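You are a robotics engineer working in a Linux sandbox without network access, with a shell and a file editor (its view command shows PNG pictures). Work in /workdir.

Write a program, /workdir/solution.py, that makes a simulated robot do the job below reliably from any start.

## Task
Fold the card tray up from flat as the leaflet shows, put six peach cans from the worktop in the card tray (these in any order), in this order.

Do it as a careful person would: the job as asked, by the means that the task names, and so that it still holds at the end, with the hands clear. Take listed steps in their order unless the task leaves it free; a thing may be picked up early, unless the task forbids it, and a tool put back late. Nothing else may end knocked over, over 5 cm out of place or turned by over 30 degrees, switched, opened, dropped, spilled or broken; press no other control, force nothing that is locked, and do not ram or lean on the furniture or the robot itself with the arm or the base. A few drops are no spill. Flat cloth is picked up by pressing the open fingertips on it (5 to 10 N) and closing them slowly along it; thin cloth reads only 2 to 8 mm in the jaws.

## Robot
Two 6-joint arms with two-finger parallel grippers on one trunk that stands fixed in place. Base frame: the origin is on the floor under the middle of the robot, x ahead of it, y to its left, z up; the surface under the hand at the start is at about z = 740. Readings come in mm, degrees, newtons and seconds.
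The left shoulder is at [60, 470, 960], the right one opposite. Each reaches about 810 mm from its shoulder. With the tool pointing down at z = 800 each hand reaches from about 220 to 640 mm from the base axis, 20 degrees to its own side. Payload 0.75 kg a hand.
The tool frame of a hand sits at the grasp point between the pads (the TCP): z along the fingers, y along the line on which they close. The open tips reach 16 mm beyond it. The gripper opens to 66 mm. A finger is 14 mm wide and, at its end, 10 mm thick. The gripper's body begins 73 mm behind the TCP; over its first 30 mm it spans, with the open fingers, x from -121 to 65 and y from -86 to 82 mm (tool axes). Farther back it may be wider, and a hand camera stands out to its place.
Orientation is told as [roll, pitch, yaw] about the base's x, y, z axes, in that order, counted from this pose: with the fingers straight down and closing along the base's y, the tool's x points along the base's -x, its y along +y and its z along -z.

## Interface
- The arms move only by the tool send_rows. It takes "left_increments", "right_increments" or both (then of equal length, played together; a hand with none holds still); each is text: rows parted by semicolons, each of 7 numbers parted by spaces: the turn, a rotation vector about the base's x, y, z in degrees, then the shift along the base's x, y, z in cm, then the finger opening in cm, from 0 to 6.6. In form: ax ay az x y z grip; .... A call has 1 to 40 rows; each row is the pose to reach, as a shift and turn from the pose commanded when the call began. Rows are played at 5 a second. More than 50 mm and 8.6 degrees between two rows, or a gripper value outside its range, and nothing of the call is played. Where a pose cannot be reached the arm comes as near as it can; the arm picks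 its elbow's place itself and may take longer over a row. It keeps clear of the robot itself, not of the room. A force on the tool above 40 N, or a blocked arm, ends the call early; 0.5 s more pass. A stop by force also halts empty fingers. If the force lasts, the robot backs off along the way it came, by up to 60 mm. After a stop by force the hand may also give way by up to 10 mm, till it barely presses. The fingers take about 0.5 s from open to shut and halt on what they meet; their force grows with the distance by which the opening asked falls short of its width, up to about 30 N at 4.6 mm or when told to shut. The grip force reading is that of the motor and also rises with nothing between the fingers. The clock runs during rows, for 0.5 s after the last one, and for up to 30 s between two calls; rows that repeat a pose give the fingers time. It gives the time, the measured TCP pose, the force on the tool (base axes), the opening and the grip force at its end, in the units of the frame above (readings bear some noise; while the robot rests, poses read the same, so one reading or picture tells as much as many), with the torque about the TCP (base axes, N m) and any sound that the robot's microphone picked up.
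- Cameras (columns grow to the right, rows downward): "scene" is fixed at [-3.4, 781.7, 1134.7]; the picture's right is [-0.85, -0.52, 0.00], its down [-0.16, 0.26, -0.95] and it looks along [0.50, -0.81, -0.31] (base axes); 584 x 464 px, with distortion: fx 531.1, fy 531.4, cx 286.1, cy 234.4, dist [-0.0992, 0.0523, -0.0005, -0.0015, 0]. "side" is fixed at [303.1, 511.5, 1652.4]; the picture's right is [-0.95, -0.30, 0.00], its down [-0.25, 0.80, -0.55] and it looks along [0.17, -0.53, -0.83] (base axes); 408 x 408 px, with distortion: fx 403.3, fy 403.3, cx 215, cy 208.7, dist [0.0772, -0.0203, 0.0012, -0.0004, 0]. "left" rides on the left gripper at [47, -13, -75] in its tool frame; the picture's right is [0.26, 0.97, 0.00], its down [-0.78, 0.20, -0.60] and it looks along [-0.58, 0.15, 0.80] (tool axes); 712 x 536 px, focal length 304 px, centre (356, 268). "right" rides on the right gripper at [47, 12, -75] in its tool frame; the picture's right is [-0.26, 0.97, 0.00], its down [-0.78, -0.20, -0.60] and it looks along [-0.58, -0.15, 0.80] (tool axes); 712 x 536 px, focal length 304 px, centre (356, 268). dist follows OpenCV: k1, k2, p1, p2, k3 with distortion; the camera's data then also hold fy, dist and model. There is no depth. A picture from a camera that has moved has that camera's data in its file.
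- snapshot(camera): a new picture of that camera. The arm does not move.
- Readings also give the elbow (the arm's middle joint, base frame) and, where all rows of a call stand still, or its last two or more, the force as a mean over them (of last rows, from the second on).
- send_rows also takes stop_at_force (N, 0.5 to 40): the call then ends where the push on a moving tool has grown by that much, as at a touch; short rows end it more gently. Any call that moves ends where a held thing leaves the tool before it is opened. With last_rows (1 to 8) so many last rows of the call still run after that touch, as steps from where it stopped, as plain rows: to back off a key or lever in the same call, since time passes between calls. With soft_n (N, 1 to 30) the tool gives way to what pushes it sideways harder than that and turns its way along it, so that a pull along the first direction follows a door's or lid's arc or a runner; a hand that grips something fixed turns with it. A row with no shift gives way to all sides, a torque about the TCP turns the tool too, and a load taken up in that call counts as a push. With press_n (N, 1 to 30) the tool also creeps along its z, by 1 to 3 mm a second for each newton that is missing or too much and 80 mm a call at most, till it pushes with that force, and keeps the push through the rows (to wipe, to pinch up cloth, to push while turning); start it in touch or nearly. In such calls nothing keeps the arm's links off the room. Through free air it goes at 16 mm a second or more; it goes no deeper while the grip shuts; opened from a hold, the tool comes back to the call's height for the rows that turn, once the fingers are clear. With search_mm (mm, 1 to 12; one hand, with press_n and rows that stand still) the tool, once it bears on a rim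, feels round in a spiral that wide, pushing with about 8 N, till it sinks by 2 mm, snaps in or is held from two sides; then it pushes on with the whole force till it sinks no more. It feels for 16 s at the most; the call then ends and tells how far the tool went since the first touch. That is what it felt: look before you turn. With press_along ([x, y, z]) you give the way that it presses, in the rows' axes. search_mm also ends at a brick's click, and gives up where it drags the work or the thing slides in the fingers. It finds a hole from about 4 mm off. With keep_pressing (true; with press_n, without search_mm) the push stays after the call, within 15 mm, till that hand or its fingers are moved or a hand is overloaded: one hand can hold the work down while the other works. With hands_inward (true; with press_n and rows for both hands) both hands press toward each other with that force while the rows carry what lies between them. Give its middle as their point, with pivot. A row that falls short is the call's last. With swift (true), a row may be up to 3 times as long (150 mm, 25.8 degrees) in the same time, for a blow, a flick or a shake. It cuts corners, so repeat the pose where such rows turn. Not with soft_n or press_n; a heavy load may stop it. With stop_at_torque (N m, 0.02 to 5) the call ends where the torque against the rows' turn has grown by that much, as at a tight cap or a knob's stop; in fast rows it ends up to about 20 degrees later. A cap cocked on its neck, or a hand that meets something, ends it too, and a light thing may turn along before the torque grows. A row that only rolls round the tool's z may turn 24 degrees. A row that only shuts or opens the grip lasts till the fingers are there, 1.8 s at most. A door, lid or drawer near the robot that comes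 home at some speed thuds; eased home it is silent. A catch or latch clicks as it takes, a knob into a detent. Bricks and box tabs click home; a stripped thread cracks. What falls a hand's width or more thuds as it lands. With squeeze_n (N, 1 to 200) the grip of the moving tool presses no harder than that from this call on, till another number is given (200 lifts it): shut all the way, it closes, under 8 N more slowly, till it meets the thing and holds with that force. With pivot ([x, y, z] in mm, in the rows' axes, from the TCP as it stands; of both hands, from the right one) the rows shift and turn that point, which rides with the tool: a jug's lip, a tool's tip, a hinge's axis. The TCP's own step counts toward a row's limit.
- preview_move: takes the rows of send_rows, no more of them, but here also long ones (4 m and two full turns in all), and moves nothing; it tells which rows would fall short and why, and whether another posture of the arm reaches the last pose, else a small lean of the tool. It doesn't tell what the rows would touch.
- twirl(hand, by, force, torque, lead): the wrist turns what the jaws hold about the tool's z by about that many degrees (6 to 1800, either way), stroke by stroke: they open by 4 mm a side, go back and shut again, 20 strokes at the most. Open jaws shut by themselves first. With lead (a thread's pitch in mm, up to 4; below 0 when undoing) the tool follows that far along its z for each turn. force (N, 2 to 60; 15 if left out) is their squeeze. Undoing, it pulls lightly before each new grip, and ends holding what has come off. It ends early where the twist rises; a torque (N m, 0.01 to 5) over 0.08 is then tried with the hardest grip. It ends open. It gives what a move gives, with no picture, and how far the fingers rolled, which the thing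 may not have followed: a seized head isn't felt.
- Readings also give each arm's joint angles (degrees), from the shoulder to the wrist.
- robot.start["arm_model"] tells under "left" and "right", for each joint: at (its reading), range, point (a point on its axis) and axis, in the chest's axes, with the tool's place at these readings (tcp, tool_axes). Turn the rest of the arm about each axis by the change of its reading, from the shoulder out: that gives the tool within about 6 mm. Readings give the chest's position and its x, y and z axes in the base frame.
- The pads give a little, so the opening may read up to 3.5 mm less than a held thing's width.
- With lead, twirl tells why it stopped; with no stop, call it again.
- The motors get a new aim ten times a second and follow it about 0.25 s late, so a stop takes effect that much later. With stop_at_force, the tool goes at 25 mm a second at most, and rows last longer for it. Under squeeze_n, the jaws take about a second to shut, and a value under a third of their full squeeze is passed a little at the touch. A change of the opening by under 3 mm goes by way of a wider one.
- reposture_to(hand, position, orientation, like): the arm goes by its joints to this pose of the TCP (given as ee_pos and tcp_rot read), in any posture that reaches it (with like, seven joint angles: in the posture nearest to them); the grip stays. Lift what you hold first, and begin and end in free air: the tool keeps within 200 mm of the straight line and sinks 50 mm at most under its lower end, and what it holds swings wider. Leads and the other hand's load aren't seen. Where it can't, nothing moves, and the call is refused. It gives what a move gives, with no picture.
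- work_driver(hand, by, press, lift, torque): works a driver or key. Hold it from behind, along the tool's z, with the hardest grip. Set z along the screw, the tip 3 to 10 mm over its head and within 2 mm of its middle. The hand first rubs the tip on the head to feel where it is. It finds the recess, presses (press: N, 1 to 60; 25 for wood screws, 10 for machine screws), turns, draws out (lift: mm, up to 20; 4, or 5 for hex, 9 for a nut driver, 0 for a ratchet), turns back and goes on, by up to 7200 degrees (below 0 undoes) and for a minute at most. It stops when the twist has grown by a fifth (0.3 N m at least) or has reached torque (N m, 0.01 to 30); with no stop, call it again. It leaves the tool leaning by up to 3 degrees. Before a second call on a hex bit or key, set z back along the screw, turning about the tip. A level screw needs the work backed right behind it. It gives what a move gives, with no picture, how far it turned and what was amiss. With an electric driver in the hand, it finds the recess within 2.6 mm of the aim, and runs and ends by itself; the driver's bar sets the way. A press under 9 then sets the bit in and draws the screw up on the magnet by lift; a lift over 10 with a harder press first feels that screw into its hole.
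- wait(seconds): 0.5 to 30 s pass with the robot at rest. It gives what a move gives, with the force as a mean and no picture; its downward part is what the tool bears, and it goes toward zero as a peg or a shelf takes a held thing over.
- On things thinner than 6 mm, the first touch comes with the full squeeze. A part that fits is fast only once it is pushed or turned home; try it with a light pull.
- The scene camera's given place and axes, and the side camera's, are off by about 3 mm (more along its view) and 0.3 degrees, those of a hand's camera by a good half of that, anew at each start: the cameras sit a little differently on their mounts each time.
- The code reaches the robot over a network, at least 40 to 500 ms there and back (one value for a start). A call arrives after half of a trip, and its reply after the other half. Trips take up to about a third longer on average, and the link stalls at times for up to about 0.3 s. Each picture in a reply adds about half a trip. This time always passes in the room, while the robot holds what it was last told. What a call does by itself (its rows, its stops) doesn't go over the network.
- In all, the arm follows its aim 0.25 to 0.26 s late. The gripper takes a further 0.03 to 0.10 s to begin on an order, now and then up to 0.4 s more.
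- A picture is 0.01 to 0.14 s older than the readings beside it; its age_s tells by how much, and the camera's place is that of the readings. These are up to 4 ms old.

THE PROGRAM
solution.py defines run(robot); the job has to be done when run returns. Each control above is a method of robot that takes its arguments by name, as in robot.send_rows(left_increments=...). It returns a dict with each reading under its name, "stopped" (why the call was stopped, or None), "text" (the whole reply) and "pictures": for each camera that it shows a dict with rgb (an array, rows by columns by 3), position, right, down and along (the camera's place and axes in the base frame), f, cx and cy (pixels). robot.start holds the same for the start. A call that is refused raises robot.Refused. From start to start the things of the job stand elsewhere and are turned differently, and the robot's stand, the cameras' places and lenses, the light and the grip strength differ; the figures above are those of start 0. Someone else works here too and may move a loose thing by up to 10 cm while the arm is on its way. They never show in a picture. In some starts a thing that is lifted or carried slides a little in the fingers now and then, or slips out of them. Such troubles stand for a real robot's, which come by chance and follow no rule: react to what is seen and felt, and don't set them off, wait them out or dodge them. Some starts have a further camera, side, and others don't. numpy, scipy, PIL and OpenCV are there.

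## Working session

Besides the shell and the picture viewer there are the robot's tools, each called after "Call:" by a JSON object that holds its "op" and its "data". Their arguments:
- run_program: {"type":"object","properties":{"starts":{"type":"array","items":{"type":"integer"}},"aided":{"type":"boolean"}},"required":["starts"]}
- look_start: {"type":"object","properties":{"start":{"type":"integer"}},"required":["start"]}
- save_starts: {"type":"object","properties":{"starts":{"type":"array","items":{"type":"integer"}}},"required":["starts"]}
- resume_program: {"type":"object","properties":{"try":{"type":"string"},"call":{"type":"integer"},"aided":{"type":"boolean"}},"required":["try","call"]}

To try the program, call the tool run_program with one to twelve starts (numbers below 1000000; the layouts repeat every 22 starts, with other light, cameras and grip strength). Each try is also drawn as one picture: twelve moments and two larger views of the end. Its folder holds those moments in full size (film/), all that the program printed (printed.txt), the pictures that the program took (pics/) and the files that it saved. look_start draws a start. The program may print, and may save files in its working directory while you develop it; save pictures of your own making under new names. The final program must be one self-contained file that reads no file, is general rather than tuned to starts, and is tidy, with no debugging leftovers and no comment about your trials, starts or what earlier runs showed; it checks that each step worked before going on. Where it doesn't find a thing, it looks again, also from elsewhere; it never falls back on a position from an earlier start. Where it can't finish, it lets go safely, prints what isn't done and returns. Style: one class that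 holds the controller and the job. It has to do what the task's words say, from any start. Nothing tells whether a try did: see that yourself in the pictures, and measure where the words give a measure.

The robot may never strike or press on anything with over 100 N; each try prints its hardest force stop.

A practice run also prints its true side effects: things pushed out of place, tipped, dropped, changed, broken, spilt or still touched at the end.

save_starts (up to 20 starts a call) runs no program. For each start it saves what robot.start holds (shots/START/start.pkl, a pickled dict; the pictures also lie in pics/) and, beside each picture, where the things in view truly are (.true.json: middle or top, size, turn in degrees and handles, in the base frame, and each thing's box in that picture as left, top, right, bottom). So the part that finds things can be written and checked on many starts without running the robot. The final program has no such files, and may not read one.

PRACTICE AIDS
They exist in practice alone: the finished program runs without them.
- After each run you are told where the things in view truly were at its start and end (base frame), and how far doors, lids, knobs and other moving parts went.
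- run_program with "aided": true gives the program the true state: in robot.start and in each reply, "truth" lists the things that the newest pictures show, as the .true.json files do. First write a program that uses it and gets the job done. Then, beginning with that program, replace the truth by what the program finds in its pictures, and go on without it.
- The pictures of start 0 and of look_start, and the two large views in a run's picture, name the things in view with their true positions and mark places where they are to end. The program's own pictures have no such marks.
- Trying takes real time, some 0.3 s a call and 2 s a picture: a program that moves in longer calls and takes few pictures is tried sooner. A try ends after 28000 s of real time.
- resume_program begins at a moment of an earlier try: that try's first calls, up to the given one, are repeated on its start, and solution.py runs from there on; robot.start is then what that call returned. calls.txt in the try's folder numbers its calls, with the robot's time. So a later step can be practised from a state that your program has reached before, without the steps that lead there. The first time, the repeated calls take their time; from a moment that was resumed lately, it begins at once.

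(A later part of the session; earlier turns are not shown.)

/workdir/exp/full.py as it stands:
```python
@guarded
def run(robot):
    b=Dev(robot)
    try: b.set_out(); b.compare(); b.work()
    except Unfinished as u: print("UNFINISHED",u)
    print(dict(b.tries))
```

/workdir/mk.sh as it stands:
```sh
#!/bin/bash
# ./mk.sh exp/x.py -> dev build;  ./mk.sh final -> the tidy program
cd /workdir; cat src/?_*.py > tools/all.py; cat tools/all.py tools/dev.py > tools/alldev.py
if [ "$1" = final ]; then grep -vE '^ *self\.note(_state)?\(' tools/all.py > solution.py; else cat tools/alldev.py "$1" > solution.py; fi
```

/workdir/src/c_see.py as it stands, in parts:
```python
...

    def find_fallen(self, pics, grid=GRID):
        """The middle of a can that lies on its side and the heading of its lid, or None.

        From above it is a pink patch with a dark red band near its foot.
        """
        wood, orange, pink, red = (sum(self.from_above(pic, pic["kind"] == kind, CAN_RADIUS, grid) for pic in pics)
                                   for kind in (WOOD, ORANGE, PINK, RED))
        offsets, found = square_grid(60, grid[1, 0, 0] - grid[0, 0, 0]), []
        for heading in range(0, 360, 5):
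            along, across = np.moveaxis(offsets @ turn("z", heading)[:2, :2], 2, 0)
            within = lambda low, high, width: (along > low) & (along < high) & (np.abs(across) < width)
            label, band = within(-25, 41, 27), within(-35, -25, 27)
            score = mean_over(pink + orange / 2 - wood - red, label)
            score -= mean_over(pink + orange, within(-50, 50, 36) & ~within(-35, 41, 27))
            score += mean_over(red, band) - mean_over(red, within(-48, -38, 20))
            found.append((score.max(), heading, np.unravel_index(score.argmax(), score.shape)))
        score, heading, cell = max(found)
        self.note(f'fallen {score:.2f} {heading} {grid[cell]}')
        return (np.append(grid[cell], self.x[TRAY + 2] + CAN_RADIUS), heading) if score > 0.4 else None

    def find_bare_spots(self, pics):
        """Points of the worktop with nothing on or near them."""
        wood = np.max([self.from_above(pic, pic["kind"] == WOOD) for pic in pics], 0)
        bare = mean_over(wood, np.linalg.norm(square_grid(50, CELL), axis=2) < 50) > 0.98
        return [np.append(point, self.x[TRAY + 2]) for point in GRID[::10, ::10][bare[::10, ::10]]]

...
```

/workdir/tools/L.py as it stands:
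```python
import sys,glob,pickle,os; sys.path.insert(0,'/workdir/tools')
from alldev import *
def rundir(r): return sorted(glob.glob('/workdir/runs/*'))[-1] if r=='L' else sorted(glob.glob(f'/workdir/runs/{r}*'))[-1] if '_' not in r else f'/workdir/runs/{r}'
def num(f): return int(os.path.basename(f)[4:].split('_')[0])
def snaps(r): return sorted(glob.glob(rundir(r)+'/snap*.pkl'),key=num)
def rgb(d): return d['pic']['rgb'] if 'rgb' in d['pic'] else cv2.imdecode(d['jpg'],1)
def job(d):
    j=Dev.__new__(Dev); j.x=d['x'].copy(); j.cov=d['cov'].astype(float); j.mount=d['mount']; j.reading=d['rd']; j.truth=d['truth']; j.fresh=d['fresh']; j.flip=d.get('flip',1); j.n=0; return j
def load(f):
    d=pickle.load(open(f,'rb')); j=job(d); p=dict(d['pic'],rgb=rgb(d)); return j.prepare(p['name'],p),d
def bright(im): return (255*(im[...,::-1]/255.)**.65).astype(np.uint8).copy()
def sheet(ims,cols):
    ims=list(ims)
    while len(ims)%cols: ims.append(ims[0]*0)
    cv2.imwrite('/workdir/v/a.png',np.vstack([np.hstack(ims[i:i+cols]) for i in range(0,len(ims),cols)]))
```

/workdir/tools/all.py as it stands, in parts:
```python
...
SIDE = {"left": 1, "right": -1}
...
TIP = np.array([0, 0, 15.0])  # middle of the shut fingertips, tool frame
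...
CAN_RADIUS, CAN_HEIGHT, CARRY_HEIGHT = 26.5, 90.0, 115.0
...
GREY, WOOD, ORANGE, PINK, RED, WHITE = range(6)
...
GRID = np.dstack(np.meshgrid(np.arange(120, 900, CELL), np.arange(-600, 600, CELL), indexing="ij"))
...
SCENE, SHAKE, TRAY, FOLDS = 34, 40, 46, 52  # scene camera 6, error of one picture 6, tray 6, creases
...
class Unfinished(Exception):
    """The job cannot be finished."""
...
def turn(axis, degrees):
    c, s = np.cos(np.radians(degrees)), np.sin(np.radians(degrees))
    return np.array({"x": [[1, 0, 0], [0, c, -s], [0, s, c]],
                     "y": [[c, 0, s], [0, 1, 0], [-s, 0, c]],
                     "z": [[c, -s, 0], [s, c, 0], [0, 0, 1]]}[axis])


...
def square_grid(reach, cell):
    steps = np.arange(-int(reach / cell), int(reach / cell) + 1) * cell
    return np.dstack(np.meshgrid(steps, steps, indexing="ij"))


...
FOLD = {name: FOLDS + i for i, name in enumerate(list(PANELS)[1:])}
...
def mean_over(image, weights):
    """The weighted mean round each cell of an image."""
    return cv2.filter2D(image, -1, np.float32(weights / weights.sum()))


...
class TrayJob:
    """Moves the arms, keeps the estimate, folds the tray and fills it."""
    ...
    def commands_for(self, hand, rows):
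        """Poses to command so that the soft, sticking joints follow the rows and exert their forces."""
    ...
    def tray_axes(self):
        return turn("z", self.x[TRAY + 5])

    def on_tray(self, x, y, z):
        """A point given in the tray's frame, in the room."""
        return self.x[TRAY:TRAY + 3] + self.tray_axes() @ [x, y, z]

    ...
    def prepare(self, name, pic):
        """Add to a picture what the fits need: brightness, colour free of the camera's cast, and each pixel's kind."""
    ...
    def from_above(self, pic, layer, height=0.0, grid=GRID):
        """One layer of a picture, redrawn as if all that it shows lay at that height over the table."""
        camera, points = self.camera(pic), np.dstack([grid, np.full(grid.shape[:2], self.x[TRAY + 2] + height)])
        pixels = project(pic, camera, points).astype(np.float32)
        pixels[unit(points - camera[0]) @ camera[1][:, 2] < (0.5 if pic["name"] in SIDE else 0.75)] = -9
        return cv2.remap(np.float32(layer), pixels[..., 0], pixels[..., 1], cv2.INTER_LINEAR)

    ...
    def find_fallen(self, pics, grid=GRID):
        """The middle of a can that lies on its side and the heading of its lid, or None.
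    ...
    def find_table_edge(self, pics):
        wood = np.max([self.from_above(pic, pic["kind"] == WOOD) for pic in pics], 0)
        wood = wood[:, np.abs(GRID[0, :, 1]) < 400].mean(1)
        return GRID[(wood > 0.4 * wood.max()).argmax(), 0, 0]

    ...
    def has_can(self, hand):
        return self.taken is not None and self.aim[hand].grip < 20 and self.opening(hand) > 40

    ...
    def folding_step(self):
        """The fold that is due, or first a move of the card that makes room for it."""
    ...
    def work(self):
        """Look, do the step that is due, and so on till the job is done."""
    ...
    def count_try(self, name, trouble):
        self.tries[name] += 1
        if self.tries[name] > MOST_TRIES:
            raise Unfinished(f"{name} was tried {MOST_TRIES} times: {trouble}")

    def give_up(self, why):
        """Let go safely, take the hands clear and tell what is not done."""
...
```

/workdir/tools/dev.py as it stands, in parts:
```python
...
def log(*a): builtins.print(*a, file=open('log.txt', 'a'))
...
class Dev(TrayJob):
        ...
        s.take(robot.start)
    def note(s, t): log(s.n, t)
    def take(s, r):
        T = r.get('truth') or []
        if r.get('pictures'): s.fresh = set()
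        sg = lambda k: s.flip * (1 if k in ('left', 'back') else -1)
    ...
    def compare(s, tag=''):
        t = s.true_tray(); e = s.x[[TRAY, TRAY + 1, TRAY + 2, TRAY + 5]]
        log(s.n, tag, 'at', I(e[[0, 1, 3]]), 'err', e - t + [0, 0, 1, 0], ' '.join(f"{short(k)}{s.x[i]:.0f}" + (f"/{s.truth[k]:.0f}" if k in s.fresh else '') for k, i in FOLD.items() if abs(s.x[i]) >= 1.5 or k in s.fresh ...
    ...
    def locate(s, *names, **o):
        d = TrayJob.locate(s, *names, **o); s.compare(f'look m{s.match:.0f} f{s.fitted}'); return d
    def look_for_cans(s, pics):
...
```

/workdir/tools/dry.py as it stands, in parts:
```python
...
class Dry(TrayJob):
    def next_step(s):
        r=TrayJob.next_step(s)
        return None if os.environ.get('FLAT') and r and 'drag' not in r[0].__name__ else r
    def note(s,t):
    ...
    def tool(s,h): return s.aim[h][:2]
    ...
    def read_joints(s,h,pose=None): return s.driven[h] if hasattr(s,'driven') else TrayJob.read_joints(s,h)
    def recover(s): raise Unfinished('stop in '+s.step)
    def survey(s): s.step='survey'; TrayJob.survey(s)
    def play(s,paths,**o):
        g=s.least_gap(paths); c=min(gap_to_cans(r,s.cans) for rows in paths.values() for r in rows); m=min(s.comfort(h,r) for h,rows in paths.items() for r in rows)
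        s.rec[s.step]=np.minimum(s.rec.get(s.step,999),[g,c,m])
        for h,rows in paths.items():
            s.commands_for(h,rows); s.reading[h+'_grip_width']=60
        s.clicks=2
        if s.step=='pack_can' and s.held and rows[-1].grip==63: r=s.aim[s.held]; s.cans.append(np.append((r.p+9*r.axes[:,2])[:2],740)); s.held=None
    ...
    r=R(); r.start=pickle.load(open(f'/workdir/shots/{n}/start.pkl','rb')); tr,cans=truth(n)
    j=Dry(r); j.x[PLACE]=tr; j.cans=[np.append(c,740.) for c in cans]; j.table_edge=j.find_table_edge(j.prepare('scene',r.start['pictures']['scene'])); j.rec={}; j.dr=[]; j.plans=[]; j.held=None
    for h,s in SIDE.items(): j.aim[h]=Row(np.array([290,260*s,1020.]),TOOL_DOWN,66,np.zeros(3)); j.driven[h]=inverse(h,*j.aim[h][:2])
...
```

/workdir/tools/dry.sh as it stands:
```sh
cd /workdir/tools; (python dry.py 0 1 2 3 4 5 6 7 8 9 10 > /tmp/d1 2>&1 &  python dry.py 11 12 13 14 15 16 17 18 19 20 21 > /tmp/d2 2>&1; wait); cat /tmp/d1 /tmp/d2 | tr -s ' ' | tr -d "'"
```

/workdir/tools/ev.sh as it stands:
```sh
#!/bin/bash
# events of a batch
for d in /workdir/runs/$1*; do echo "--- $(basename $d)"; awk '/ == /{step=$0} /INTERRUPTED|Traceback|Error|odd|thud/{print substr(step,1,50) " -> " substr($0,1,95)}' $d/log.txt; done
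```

```bash
cd /workdir; python - <<'E'
import re
p='tools/dev.py'; t=open(p).read()
t=t.replace("s.compare(f'look m{s.match:.0f} f{s.fitted}')","s.compare(f'look {bool(d)}')")
t=t.replace("    def note(s, t): log(s.n, t)\n","    def note(s, t): log(s.n, t)\n    def tip(s, h):\n        p, a = s.tool(h); return s.tray_axes().T @ (p + a @ TIP - s.on_tray(0, 0, 0))\n")
open(p,'w').write(t)
open('exp/full.py','w').write('''@guarded
def run(robot):
    b=Dev(robot)
    try: b.work()
    except Unfinished as u: b.give_up(u)
    print(dict(b.tries))
''')
p='tools/L.py'; t=open(p).read()
t=t.replace("j.x=d['x'].copy(); j.cov=d['cov'].astype(float);","keep=np.arange(len(d['x'])); keep=np.delete(keep,range(40,46)) if len(keep)>FOLDS+len(FOLD) else keep; j.x=d['x'][keep]; j.cov=d['cov'].astype(float)[np.ix_(keep,keep)];")
open(p,'w').write(t)
p='tools/dry.py'; t=open(p).read()
t=t.replace("""    def next_step(s):
        r=TrayJob.next_step(s)
""","""    def folding_step(s):
        r=TrayJob.folding_step(s)
""")
t=t.replace("j.find_table_edge(j.prepare('scene',r.start['pictures']['scene']))","j.find_table_edge([j.prepare('scene',r.start['pictures']['scene'])])")
t=t.replace("s.commands_for(h,rows); s.reading","s.commands_for(h,rows); s.aim[h]=rows[-1]; s.reading")
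t=t.replace("    def recover(s): raise Unfinished('stop in '+s.step)\n","    def count_try(s,name,why):\n        if name=='recover': raise Unfinished(f'stop {why}')\n        TrayJob.count_try(s,name,why)\n    def has_can(s,h): return s.held==h\n")
open(p,'w').write(t)
E
./mk.sh exp/full.py; cat tools/lay.py | head -30; time FLAT=1 bash tools/dry.sh
```

```text
import sys,json,glob,pickle; sys.path.insert(0,'/workdir/tools')
from all import *
def truth(n):
    T={}
    for f in glob.glob(f'/workdir/shots/{n}/pics/*.true.json'):
        d=json.load(open(f))
        for t in (d if isinstance(d,list) else d['things']): T[t['name'],tuple(t.get('centre',t.get('top')))]=t
    tray=[t for t in T.values() if t['name']=='card tray'][0]
    return np.array([*tray['centre'][:2],(tray['yaw']+180)%180-90]),np.array([t['centre'][:2] for t in T.values() if t['name']=='peach can'])
def rect(pic,z=740,res=3):
    X,Y=np.meshgrid(np.arange(900,120,-res),np.arange(520,-520,-res),indexing='ij'); P=np.stack([X,Y,0*X+z],-1).astype(float)
    cam=TrayJob.given_camera(pic); px=project(pic,cam,P).astype(np.float32)
    return cv2.remap(pic['rgb'],px[...,0],px[...,1],cv2.INTER_LINEAR)
if __name__=='__main__':
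    ims=[]
    for n in range(22):
        st=pickle.load(open(f'/workdir/shots/{n}/start.pkl','rb')); tr,cans=truth(n)
        im=(255*(rect(st['pictures']['side'])[...,::-1]/255.)**.6).astype(np.uint8).copy()
        uv=lambda p:(int((520-p[1])/3),int((900-p[0])/3))
        R=turn('z',tr[2])[:2,:2]
        for pn in PANELS.values(): cv2.polylines(im,[np.array([uv(tr[:2]+R@p) for p in pn[3]])],True,(255,255,0))
        for c in cans: cv2.circle(im,uv(c),9,(0,255,0),1)
        cv2.putText(im,str(n),(4,18),0,.7,(0,255,255),2); ims.append(im)
        print(n,tr,' '.join('(%d,%d)'%tuple(R.T@(c-tr[:2])) for c in cans[np.argsort(cans[:,1])]))
    ims+=[ims[0]*0]*2
    cv2.imwrite('/workdir/v/a.png',np.vstack([np.hstack(ims[i:i+4]) for i in range(0,24,4)]))
0 [486. -35. -8.] 282.0 420., -5., 0. {drag_flat: [89, 87, 0]} 
1 [392. -11. -29.] 240.0 402., -25., 5. {drag_flat: [89, 18, -3]} 
2 [374. -47. 13.] 252.0 396., -35., 0. {drag_flat: [108, 49, 2]} 
3 [488. 52. -8.] 279.0 420., 5., 0. {drag_flat: [72, 75, 1]} 
4 [513. -46. 7.] 336.0 420., 5., 0. {drag_flat: [68, 64, 0]} 
5 [395. -16. 17.] 246.0 396., -15., 0. {drag_flat: [95, 58, 0]} 
6 [428. -63. 13.] 300.0 402., -35., 5. {drag_flat: [96, 56, 3]} 
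7 [496. 26. -1.] 300.0 414., 10., 0. {} 
8 [440. -47. 3.] 279.0 414., -15., 0. {} 
9 [405. -49. 10.] 243.0 {} 
10 [394. -21. -5.] 174.0 {} 
11 [497. -76. 30.] 285.0 402., -30., 5. {drag_flat: [61, 48, 3]} 
12 [477. -9. 17.] 339.0 426., 0., 0. {drag_flat: [104, 72, 1]} 
13 [440. -53. -18.] 240.0 414., -10., 0. {drag_flat: [71, 56, -1]} 
14 [407. 50. -4.] 237.0 402., 30., 0. {drag_flat: [103, 75, 4]} 
15 [426. -37. 8.] 243.0 {} 
16 [438. 41. -42.] 225.0 414., 15., 0. {drag_flat: [78, 71, 4]} 
17 [414. 36. -31.] 243.0 402., 30., 0. {drag_flat: [91, 53, 3]} 
18 [458. -38. 12.] 297.0 396., -35., 0. {drag_flat: [109, 87, 2]} 
19 [495. -4. 1.] 345.0 426., -5., 0. {} 
20 [501. -2. 1.] 303.0 420., -5., 0. {} 
21 [454. 61. -2.] 249.0 396., 35., 0. {drag_flat: [101, 110, 5]} 
real	0m14.715s
user	0m24.224s
sys	0m2.630s
```

```bash
cd /workdir; time bash tools/dry.sh 2>&1 | cut -c1-260
```

```text
0 [486. -35. -8.] 282.0 420., -5., 0. 420., 10., 0. {drag_flat: [89, 87, 0], raise_wall: [5, 105, 4]} 13/30 14/0 14/10 14/10 15/10 15/10 
1 [392. -11. -29.] 240.0 402., -25., 5. 420., 40., 0. {drag_flat: [89, 18, -3], raise_wall: [5, 74, -1]} 13/30 14/0 14/20 14/10 15/10 15/10 
2 [374. -47. 13.] 252.0 396., -35., 0. 396., 25., 0. {drag_flat: [108, 49, 2], raise_wall: [5, 76, 2]} 14/10 13/10 14/10 14/10 15/10 15/10 
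3 [488. 52. -8.] 279.0 420., 5., 0. 408., -5., 0. {drag_flat: [72, 75, 1], raise_wall: [5, 97, 4]} 13/20 14/0 14/10 14/10 15/10 15/10 
4 [513. -46. 7.] 336.0 420., 5., 0. 420., -45., 5. {drag_flat: [68, 64, 0], raise_wall: [5, 58, 4]} 14/10 14/20 14/10 14/20 15/10 13/20 
5 [395. -16. 17.] 246.0 396., -15., 0. 420., 40., 0. {drag_flat: [95, 58, 0], raise_wall: [5, 74, 1]} 13/30 14/0 13/20 14/10 15/10 14/20 
6 [428. -63. 13.] 300.0 402., -35., 5. 396., -100., 5. {drag_flat: [96, 56, 3], raise_wall: [5, 89, 0], raise_end: [58, 4, 22]} 12/40 15/0 14/10 13/30 14/10 14/20 
7 [496. 26. -1.] 300.0 414., 10., 0. 420., -15., 0. {raise_wall: [5, 92, 2]} 13/30 14/0 14/10 14/20 15/10 14/20 
8 [440. -47. 3.] 279.0 414., -15., 0. 396., -70., 0. {raise_wall: [5, 113, 1]} 14/0 13/20 14/10 14/20 14/10 12/30 
9 [405. -49. 10.] 243.0 444., 0., 0. {raise_wall: [5, 86, 1]} 13/30 13/10 14/10 14/20 14/10 15/10 
10 [394. -21. -5.] 174.0 396., -95., 5. {raise_wall: [5, 93, 5]} 14/0 13/30 14/0 13/20 14/20 14/10 
11 [497. -76. 30.] 285.0 402., -30., 5. 396., -70., 0. {drag_flat: [61, 48, 3], raise_wall: [5, 94, 0]} 13/30 15/0 14/20 14/10 15/10 12/30 
12 [477. -9. 17.] 339.0 426., 0., 0. 426., -45., 5. {drag_flat: [104, 72, 1], raise_wall: [5, 94, 4]} 13/30 14/0 14/20 14/10 13/20 13/20 
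13 [440. -53. -18.] 240.0 414., -10., 0. 414., -40., 0. {drag_flat: [71, 56, -1], raise_wall: [5, 129, 3]} 13/10 13/10 14/10 14/20 15/10 14/10 
14 [407. 50. -4.] 237.0 402., 30., 0. 402., -10., 0. {drag_flat: [103, 75, 4], raise_wall: [5, 49, 0]} 13/30 14/0 14/10 14/10 15/10 14/20 
15 [426. -37. 8.] 243.0 396., -65., 0. {raise_wall: [5, 109, 2]} 14/0 13/30 14/10 14/20 15/10 14/10 
16 [438. 41. -42.] 225.0 414., 15., 0. 432., 5., 0. {drag_flat: [78, 71, 4], raise_wall: [5, 98, 3]} 13/30 13/10 13/10 13/10 14/10 14/10 
17 [414. 36. -31.] 243.0 402., 30., 0. 396., -25., 0. {drag_flat: [91, 53, 3], raise_wall: [5, 41, 3]} 13/10 13/10 14/10 14/10 15/10 14/20 
18 [458. -38. 12.] 297.0 396., -35., 0. {drag_flat: [109, 87, 2], raise_wall: [5, 115, 2]} 13/30 14/0 14/10 14/20 15/10 13/20 
19 [495. -4. 1.] 345.0 426., -5., 0. 444., 5., 0. 432., -60., 10. {raise_wall: [5, 75, 4]} 14/10 13/30 14/20 14/10 14/10 13/20 
20 [501. -2. 1.] 303.0 420., -5., 0. 396., -70., 0. {raise_wall: [5, 100, 3]} 13/30 15/0 14/20 14/10 15/10 13/20 
21 [454. 61. -2.] 249.0 396., 35., 0. 396., -15., 0. {drag_flat: [101, 110, 5], raise_wall: [5, 71, 1]} 13/30 14/0 14/10 14/10 15/10 15/10 
real	3m1.720s
user	5m26.954s
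sys	0m23.191s
```

```bash
cd /workdir/tools; cat > t_fall.py <<'E'
from L import *
import sys
class J(Dev):
    def note(s,t): print('   ',t)
def jj(d):
    j=job(d); j.__class__=J; return j
fs=snaps('058_start101'); print([os.path.basename(f) for f in fs])
P=[load(f) for f in fs]
j=jj(P[-1][1])
hands=[p for p,d in P if p['name'] in SIDE]
print(len(hands))
import time; t=time.time()
j.find_fallen(hands); print(time.time()-t)
for p in hands: j.find_fallen([p])
for n in (34,37,47,50):
    f=glob.glob(f'/workdir/runs/057_start101/snap{n:03d}_*')[0]; p,d=load(f); j=jj(d)
    c=(399,416) if p['name']=='left' else (493,-407)
    print(n,p['name']); j.find_fallen([p],np.array(c)+square_grid(100,1.5))
E
python t_fall.py
```

```text
['snap059_scene.pkl', 'snap060_left.pkl', 'snap061_right.pkl', 'snap063_left.pkl', 'snap064_right.pkl', 'snap066_left.pkl', 'snap067_right.pkl', 'snap069_left.pkl', 'snap070_right.pkl', 'snap072_left.pkl', 'snap073_right.pkl']
10
    fallen 3.54 295 [ 498. -411.]
3.5263922214508057
    fallen 1.35 240 [693.  30.]
    fallen 1.22 260 [693.  75.]
    fallen 0.90 250 [495. 129.]
    fallen 0.85 185 [702.  54.]
    fallen 1.01 105 [399. 429.]
    fallen 1.03 260 [705. 108.]
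    fallen 1.15 230 [684.  12.]
    fallen 0.86 300 [ 498. -414.]
    fallen 1.08 225 [672.   0.]
    fallen 1.15 300 [ 495. -408.]
34 left
    fallen 1.22 100 [397.5 416. ]
37 left
    fallen 1.17 95 [400.5 414.5]
47 right
    fallen 1.08 300 [ 485.5 -407. ]
50 right
    fallen 1.33 300 [ 488.5 -408.5]
```

```bash
cd /workdir/tools; cat > t_fall2.py <<'E'
from L import *
PAL=np.uint8([(90,90,90),(60,140,200),(0,255,255),(255,100,255),(0,0,255),(255,255,255)])
fs=snaps('058_start101'); P=[load(f) for f in fs]; j=job(P[-1][1]); ims=[]
for p,d in P[1:5]+P[7:9]:
    a=np.dstack([j.from_above(p,bright(p['rgb'])[...,c],26.5) for c in range(3)]); b=np.dstack([j.from_above(p,PAL[p['kind']][...,c],26.5) for c in range(3)])
    ims.append(np.uint8(np.vstack([a[::-1,::-1],b[::-1,::-1]])))
sheet(ims,3)
E
python t_fall2.py
```

```text
(no output)
```

View /workdir/v/a.png

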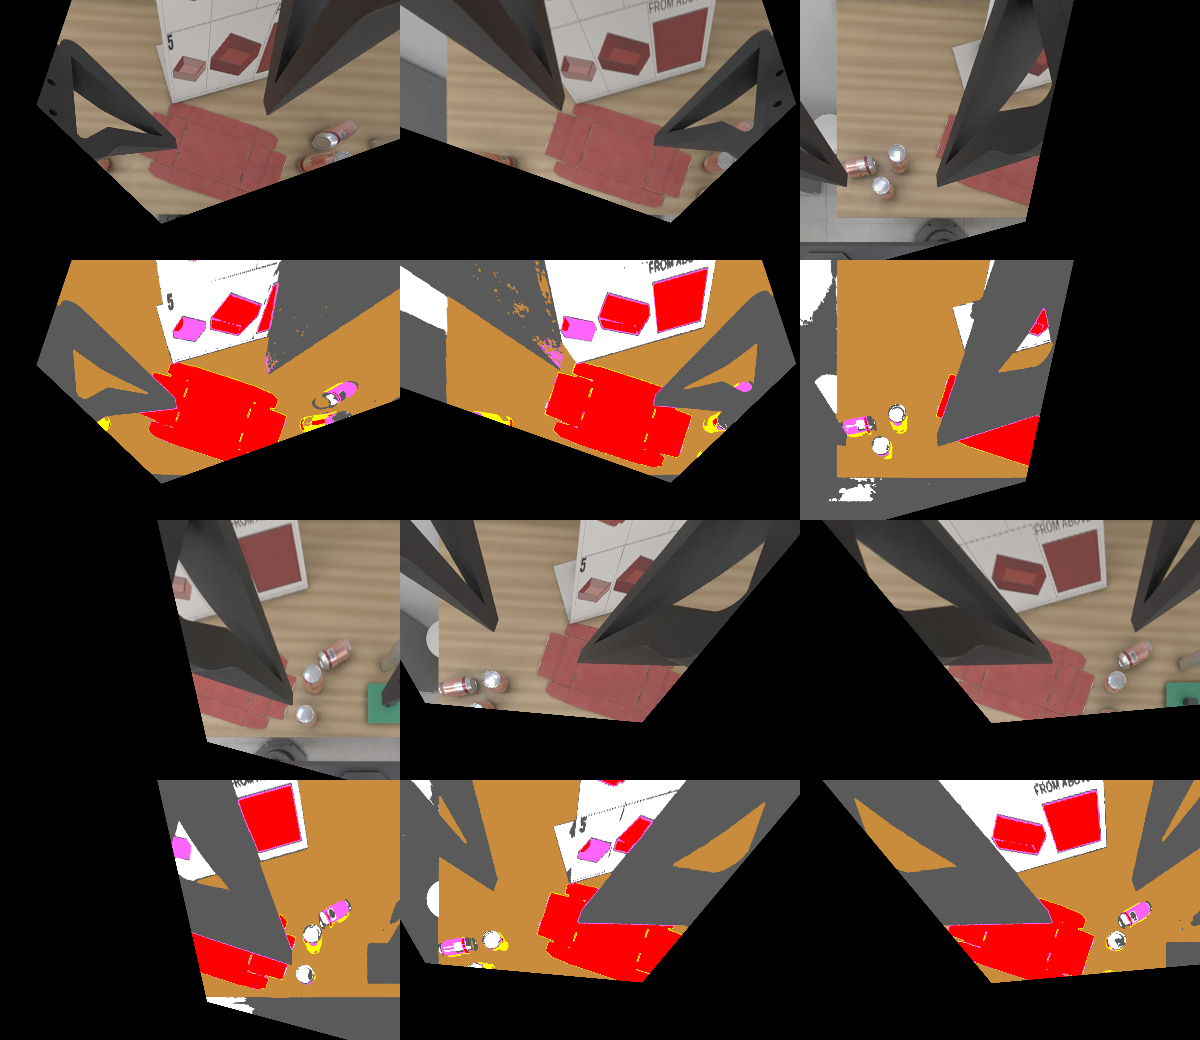

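```bash
cd /workdir; python - <<'E'
p='src/c_see.py'; t=open(p).read()
a=t.index("    def find_fallen"); b=t.index("    def find_bare_spots")
t=t[:a]+'''    def find_fallen(self, pics, grid=GRID):
        """The middle of a can that lies on its side and the heading of its lid, or None.

        From above it is a pink patch with a dark red band near its foot; unlike a drawing it has no paper beside it.
        """
        wood, orange, pink, red, white = (sum(self.from_above(pic, pic["kind"] == kind, CAN_RADIUS, grid)
                                              for pic in pics) for kind in (WOOD, ORANGE, PINK, RED, WHITE))
        offsets, found = square_grid(70, grid[1, 0, 0] - grid[0, 0, 0]), []
        for heading in range(0, 360, 5):
            def strip(low, high, width, axes=turn("z", heading)[:2, :2]):
                along, across = np.moveaxis(offsets @ axes, 2, 0)
                return (along > low) & (along < high) & (np.abs(across) < width)

            score = mean_over(pink + orange / 2 - wood - red, strip(-25, 41, 27))
            score -= mean_over(pink + orange, strip(-50, 50, 36) & ~strip(-35, 41, 27))
            score -= mean_over(2 * white, strip(-45, 45, 50) & ~strip(-45, 45, 30))
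            score += mean_over(red, strip(-35, -25, 27)) - mean_over(red, strip(-48, -38, 20))
            found.append((score.max(), heading, np.unravel_index(score.argmax(), score.shape)))
        score, heading, cell = max(found)
        self.note(f'fallen {score:.2f} {heading} {grid[cell]}')
        return (np.append(grid[cell], self.x[TRAY + 2] + CAN_RADIUS), heading) if score > 0.7 else None

'''+t[b:]
open(p,'w').write(t)
E
./mk.sh exp/full.py; cd tools; python t_fall.py; cat > t_fall3.py <<'E'
from L import *
import re
class J(Dev):
    def note(s,t): s.out.append(t)
for r in sorted(glob.glob('/workdir/runs/056*')):
    L=open(r+'/log.txt').read(); ns=[int(m) for m in re.findall(r'^(\d+) cans',L,re.M)]
    out=[]
    for n in (ns[0],ns[len(ns)//2],ns[-1]):
        fs=[f for f in snaps(os.path.basename(r)) if n-14<num(f)<=n and f.endswith(('left.pkl','right.pkl'))][-6:]
        P=[load(f) for f in fs]; j=job(P[-1][1]); j.__class__=J; j.out=out
        j.find_fallen([p for p,d in P])
    print(r[-8:],*[o[7:] for o in out],sep=' | ')
E
python t_fall3.py
```

```text
['snap059_scene.pkl', 'snap060_left.pkl', 'snap061_right.pkl', 'snap063_left.pkl', 'snap064_right.pkl', 'snap066_left.pkl', 'snap067_right.pkl', 'snap069_left.pkl', 'snap070_right.pkl', 'snap072_left.pkl', 'snap073_right.pkl']
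10
    fallen 3.54 295 [ 498. -411.]
5.0313880443573
    fallen 0.82 255 [ 774. -246.]
    fallen 0.38 225 [669.  93.]
    fallen 0.89 250 [495. 129.]
    fallen 0.75 295 [ 498. -411.]
    fallen 1.01 105 [399. 429.]
    fallen 0.80 295 [ 501. -411.]
    fallen 0.84 105 [396. 435.]
    fallen 0.86 300 [ 498. -414.]
    fallen 1.06 100 [396. 429.]
    fallen 1.15 300 [ 495. -408.]
34 left
    fallen 1.22 100 [397.5 416. ]
37 left
    fallen 1.17 95 [400.5 414.5]
47 right
    fallen 1.08 300 [ 485.5 -407. ]
50 right
    fallen 1.33 300 [ 488.5 -408.5]
start101 | 0.54 0 [564. 243.] | 0.67 0 [564. 240.] | 1.17 5 [363. -30.]
start102 | 0.34 345 [ 747. -135.] | 0.71 90 [897. -66.] | 0.79 90 [897. -66.]
start103 | 0.78 0 [684. -72.] | 0.68 0 [582. 270.] | 0.74 355 [363. -27.]
start105 | 0.31 275 [219. -93.] | 0.46 0 [618. 225.] | 0.78 5 [360. -63.]
start106 | 0.65 355 [ 570. -363.] | 0.60 355 [627. 228.] | 0.75 355 [381.  30.]
start108 | 0.71 350 [ 594. -360.] | 0.76 0 [ 594. -363.] | 1.12 5 [369. -12.]
start109 | 0.39 180 [ 546. -315.] | 0.56 0 [576. 291.] | 1.26 5 [360.  27.]
start110 | 0.66 0 [ 582. -303.] | 0.83 0 [ 585. -306.] | 0.94 355 [372. -45.]
start111 | 0.54 10 [510. 327.] | 0.50 0 [513. 327.] | 0.72 0 [378.  15.]
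start112 | 0.93 15 [525. 336.] | 0.71 0 [525. 336.] | 0.52 85 [372.  39.]
```

Call:
{"op": "run_program", "data": {"starts": [113], "aided": true}}

```text
start 113: the program ran to its end; ended at 1210 s after 588 calls; force stops 0; side effects: none; picture: runs/059_start113/film.png
truly, at the start (base frame, mm): card tray middle [488.0, 52.0, 741.0], turned -98.0 degrees; peach can middle [367.0, -344.0, 785.0], turned -121.0 degrees; card tray inside top [492.0, 52.0, 743.0], turned -98.0 degrees; peach can middle [460.0, 305.0, 785.0], turned -105.0 degrees; peach can middle [569.0, -319.0, 785.0], turned -101.0 degrees; peach can middle [366.0, 332.0, 785.0], turned -140.0 degrees; peach can middle [550.0, 311.0, 785.0], turned -45.0 degrees; peach can middle [459.0, -323.0, 785.0], turned -60.0 degrees; card tray front wall middle [386.0, 67.0, 741.0], turned to 0.0 degrees (shut 90.0, open 0.0); card tray left front ear middle [408.0, 210.0, 741.0], turned to 0.0 degrees (shut 90.0, open 0.0); card tray left outer wall middle [508.0, 191.0, 742.0], turned to 0.0 degrees (shut 90.0, open 0.0); card tray left wall top middle [513.0, 220.0, 742.0], turned to -0.0 degrees (shut 90.0, open 0.0); card tray right front ear middle [366.0, -76.0, 741.0], turned to 0.0 degrees (shut 90.0, open 0.0); card tray left inner wall middle [517.0, 249.0, 741.0], turned to -0.0 degrees (shut 90.0, open 0.0); card tray right inner wall middle [459.0, -145.0, 741.0], turned to 0.0 degrees (shut 90.0, open 0.0); card tray right wall top middle [463.0, -116.0, 741.0], turned to 0.0 degrees (shut 90.0, open 0.0)
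truly, at the end (base frame, mm): card tray middle [403.0, 10.0, 741.0], turned -89.0 degrees; peach can middle [440.0, 9.0, 788.0], turned -14.0 degrees; peach can middle [368.0, 7.0, 788.0], turned -155.0 degrees; peach can middle [442.0, -55.0, 788.0], turned -103.0 degrees; peach can middle [440.0, 75.0, 788.0], turned -137.0 degrees; peach can middle [365.0, 76.0, 788.0], turned -74.0 degrees; peach can middle [368.0, -57.0, 788.0], turned -101.0 degrees; card tray left wall top middle [400.0, 120.0, 795.0], turned to 88.5 degrees (shut 90.0, open 0.0); card tray right wall top middle [405.0, -101.0, 795.0], turned to 89.8 degrees (shut 90.0, open 0.0); card tray left outer wall middle [400.0, 123.0, 768.0], turned to 89.4 degrees (shut 90.0, open 0.0); card tray right outer wall middle [405.0, -104.0, 768.0], turned to 89.4 degrees (shut 90.0, open 0.0); card tray left inner wall middle [400.0, 116.0, 769.0], turned to 90.8 degrees (shut 90.0, open 0.0); card tray right inner wall middle [405.0, -97.0, 768.0], turned to 89.5 degrees (shut 90.0, open 0.0); tank lid middle [403.0, -574.0, 760.0], turned -90.0 degrees
truly, parts that move: card tray front wall turns from 90 (shut) to 0 (open) degrees: 0 at the start, 0 to 147 on the way, 86.2 at the end; card tray left front ear turns from 90 (shut) to 0 (open) degrees: 0 at the start, -29 to 143.6 on the way, 89.6 at the end; card tray left outer wall turns from 90 (shut) to 0 (open) degrees: 0 at the start, -0.2 to 90.5 on the way, 89.4 at the end; card tray left wall top turns from 90 (shut) to 0 (open) degrees: -0 at the start, -0 to 98.4 on the way, 88.5 at the end; card tray right front ear turns from 90 (shut) to 0 (open) degrees: 0 at the start, -29 to 149.9 on the way, 89.6 at the end; card tray left inner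 wall turns from 90 (shut) to 0 (open) degrees: -0 at the start, -0.1 to 108.8 on the way, 90.8 at the end; card tray right inner wall turns from 90 (shut) to 0 (open) degrees: 0 at the start, -0.1 to 110.1 on the way, 89.5 at the end; card tray right wall top turns from 90 (shut) to 0 (open) degrees: 0 at the start, 0 to 98.2 on the way, 89.8 at the end
{'drag_flat': 1, 'crack_wall': 4, 'raise_wall': 2, 'turn_ears': 2, 'crack_end': 2, 'recover': 3, 'raise_end': 2, 'roll_end': 3, 'pack_can': 7}
```

```bash
cd /workdir; tools/ev.sh 059; grep -n "==\|INTERR" runs/059_start113/log.txt | cut -c1-150; grep -B14 -A8 INTERR runs/059_start113/log.txt | cut -c1-200 | head -120
```

```text
--- 059_start113
199 == crack_end (-1,) -> 212 INTERRUPTED stopped in row 3 (right hand): the held thing left the tool; the commanded pose
312 == crack_end (1,) -> 325 INTERRUPTED stopped in row 3 (left hand): the held thing left the tool; the commanded pose 
543 == pack_can (array([ 570. , -318. ,  739.9]),) -> 545 INTERRUPTED the can has moved
6:25 == drag_flat (array([414.,  15.,   0.]),)
14:45 == crack_wall (1,)
22:63 == crack_wall (1,)
30:81 == raise_wall (1, 'left')
42:103 == crack_wall (-1,)
50:121 == crack_wall (-1,)
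58:139 == raise_wall (-1, 'right')
70:161 == turn_ears (1,)
77:180 == turn_ears (-1,)
84:199 == crack_end (-1,)
90:212 INTERRUPTED stopped in row 3 (right hand): the held thing left the tool; the commanded pose is now the measured one
94:220 == raise_end (-1,)
103:240 == roll_end (-1,)
120:279 == roll_end (-1,)
135:312 == crack_end (1,)
141:325 INTERRUPTED stopped in row 3 (left hand): the held thing left the tool; the commanded pose is now the measured one
145:333 == raise_end (1,)
154:353 == roll_end (1,)
172:398 == pack_can (array([ 366., -342.,  740.]),)
182:427 == pack_can (array([366., 333., 740.]),)
192:456 == pack_can (array([ 459., -324.,  740.]),)
202:485 == pack_can (array([462., 306., 740.]),)
212:514 == pack_can (array([552., 312., 740.]),)
222:543 == pack_can (array([ 570. , -318. ,  739.9]),)
224:545 INTERRUPTED the can has moved
228:559 == pack_can (array([ 558. , -261. ,  739.9]),)
180 place [404.2   9.7  -0. ] 14 14 edge 294.0
180 == turn_ears (-1,)
184 look True at 404,9,-0 err [ 1.2  0.4 -0.1 -0. ] W+89/89 W-85/85 E++89/88 E-+84/84 E+--40 E---4
   188 ear r(42,-80,35) lag(-1,-0,-3) F9 g0 | 404,8,0  W+91 W-85 E-+84 E+-146
   193 ear r(-45,-79,35) lag(2,-1,-0) F6 g0 | 404,8,0  W+89 W-87 E+-86 E--150
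199 look True at 403,11,0 err [ 0.9  0.  -0.1  0.1] W+89 W-84/83 E++89/88 E-+84/84 E+-87/86 E--88/88
STATE 199 
199 place [402.9  11.    0.1] 14 14 edge 294.0
199 == crack_end (-1,)
202 look True at 403,11,0 err [ 1.  -0.3 -0.1  0.1] W+89/89 W-84/83 E++89 E-+84/84 E+-86/86 E--88/88
   205 shut r(-1,-194,2) lag(1,3,-0) F19 g60 | 402,10,0  W-83 E--88
   207 pinch r(-1,-192,14) lag(1,3,0) F17 g59 | 402,10,0  T-13 I-12
   209 pinch r(-1,-189,19) lag(1,2,-0) F15 g57 | 402,10,0  E--90 T-20 I-15
  !! 212 ['stopped in row 3 (right hand): the held thing left the tool; the commanded pose is now the measured one']
212 INTERRUPTED stopped in row 3 (right hand): the held thing left the tool; the commanded pose is now the measured one
220 look True at 403,15,0 err [ 0.9 -0.2 -0.1  0.3] W+89 W-84/83 E++89/87 E-+84/83 E+-86/86 E--88/88 T-9
STATE 220 
220 place [402.9  14.8   0.3] 14 14 edge 294.0
220 == raise_end (-1,)
224 look True at 403,15,0 err [ 0.9 -0.  -0.   0.3] W+89/89 W-84 E++89/87 E-+84/83 E+-86/86 E--88/88 T-8/8
   228 -0 r(-0,-189,5) lag(0,-2,-0) F11 g66 | 402,15,0  T-8 I-0
   230 30 r(-1,-162,72) lag(1,-2,-0) F6 g66 | 402,15,0  E--88 O-25 T-20 I-10
   232 60 r(0,-128,107) lag(-0,-0,0) F6 g47 | 402,15,0  O-59 T-17 I-8
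--
  !! 298 ['heard: click, click']
   299 8 r(-2,-108,6) lag(2,0,2) F16 g9 | 400,19,1  T-80 I-100
   302 off r(-0,-108,75) lag(0,0,0) F3 g40 | 404,22,1  
304 look True at 406,26,1 err [ 1.6  3.7 -1.   0.1] W+89/88 W-84/86 E++89/86 E-+84/82 E+-86 E--88/90 O-86/90 T-85/80 I-95/99
   307 seated r(-1,-107,56) lag(1,0,0) F21 g40 | 404,22,1  T-90 I-90
312 look True at 405,20,1 err [ 2.5 -0.2  0.   0.3] W+89 W-84/86 E++89/86 E-+84/82 E+-86 E--88/90 O-90/89 T-90/90 I-90/89
STATE 312 
312 place [402.   5.   0.] 14 4 edge 294.0
312 == crack_end (1,)
315 look True at 405,20,1 err [ 2.3 -0.3  0.   0.2] W+89/88 W-84/86 E++89/86 E-+84/82 E+-86 E--88 O-90 T-90/90 I-90
   318 shut l(-1,194,2) lag(0,-2,-0) F23 g60 | 403,20,1  
   320 pinch l(-1,191,14) lag(1,-2,-0) F18 g59 | 403,20,1  T+13 I+12
   322 pinch l(-1,188,19) lag(1,-1,-0) F18 g58 | 403,20,1  E-+85 T+20 I+15
  !! 325 ['stopped in row 3 (left hand): the held thing left the tool; the commanded pose is now the measured one']
325 INTERRUPTED stopped in row 3 (left hand): the held thing left the tool; the commanded pose is now the measured one
333 look True at 406,13,1 err [ 2.8 -0.2  0.   0.1] W+89 W-84/86 E++89/86 E-+84/83 T+9 E+-86 E--88/90 O-90/89 T-90/90 I-90/89
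STATE 333 
333 place [402.   5.   0.] 14 10 edge 294.0
333 == raise_end (1,)
337 look True at 406,13,1 err [ 2.6 -0.2  0.  -0. ] W+89 W-84 E++89 E-+84/83 T+9/8 E+-86 E--88/90 O-90/89 T-90/90 I-90/89
   341 -0 l(-0,190,5) lag(0,1,-0) F13 g66 | 403,13,1  E-+83 T+8 I+0
   343 30 l(-0,162,72) lag(0,1,0) F7 g66 | 403,13,1  O+26 T+19 I+10
   345 60 l(-1,128,108) lag(1,-0,-1) F5 g47 | 403,13,1  T+16 I+7
--
514 cans 570,-318(1,1) 552,312(2,1) 444,9(4,0) 369,6(1,-1) 444,-54(2,1) 444,75(4,0)
STATE 514 
514 == pack_can (array([552., 312., 740.]),)
514 plan left [552. 312. 740.] (-37, 66) 15 -18 -47 10
   519 grip l(153,300,55) lag(0,-1,1) F4 g52 | 403,10,1  
   521 up l(154,299,172) lag(-1,-0,-1) F5 g52 | 403,10,1  
524 look True at 407,10,1 err [ 3.5 -0.  -0.   0.2] W+89/88 W-84/86 E++89 E-+84/90 O+89/89 T+90/88 I+90/91 E+-86 E--89/90 O-90 T-90/90 I-90
   525 over l(-37,64,174) lag(0,1,-1) F7 g52 | 403,10,1  
   532 down 0 l(-38,66,58) lag(2,-1,1) F9 g52 | 403,10,1  
537 look True at 407,9,1 err [ 3.6 -0.5 -0.1  0.2] W+89 W-84 E++89 E-+84/90 O+89/89 T+90/88 I+90/91 E+-86 E--89/90 O-90/89 T-90/90 I-90/89
543 cans 570,-318(1,1) 444,9(4,0) 366,75(1,-1) 369,6(1,-1) 444,-54(2,1) 444,75(4,0)
STATE 543 
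543 == pack_can (array([ 570. , -318. ,  739.9]),)
543 plan right [ 570.  -318.   739.9] (-37, -66) 13 -23 57 20
545 INTERRUPTED the can has moved
553 look True at 407,9,1 err [ 3.5 -0.8 -0.1  0.2] W+89 W-84 E++89 E-+84/90 O+89/89 T+90/88 I+90/91 E+-86 E--89/90 O-90/89 T-90/90 I-90/89
559 cans 558,-261(2,1) 444,9(4,0) 366,75(1,-1) 369,6(1,-1) 444,-54(2,1) 444,75(4,0)
STATE 559 
559 == pack_can (array([ 558. , -261. ,  739.9]),)
559 plan right [ 558.  -261.   739.9] (-37, -66) 14 53 49 20
   564 grip r(147,-274,56) lag(-1,0,1) F7 g52 | 403,10,1  
   566 up r(145,-275,170) lag(1,1,1) F5 g52 | 403,10,1  
569 look True at 407,9,1 err [ 3.6 -1.2 -0.1  0.2] W+89/88 W-84/86 E++89 E-+84/90 O+89 T+90/88 I+90 E+-86 E--89/90 O-90/89 T-90/90 I-90/89
```

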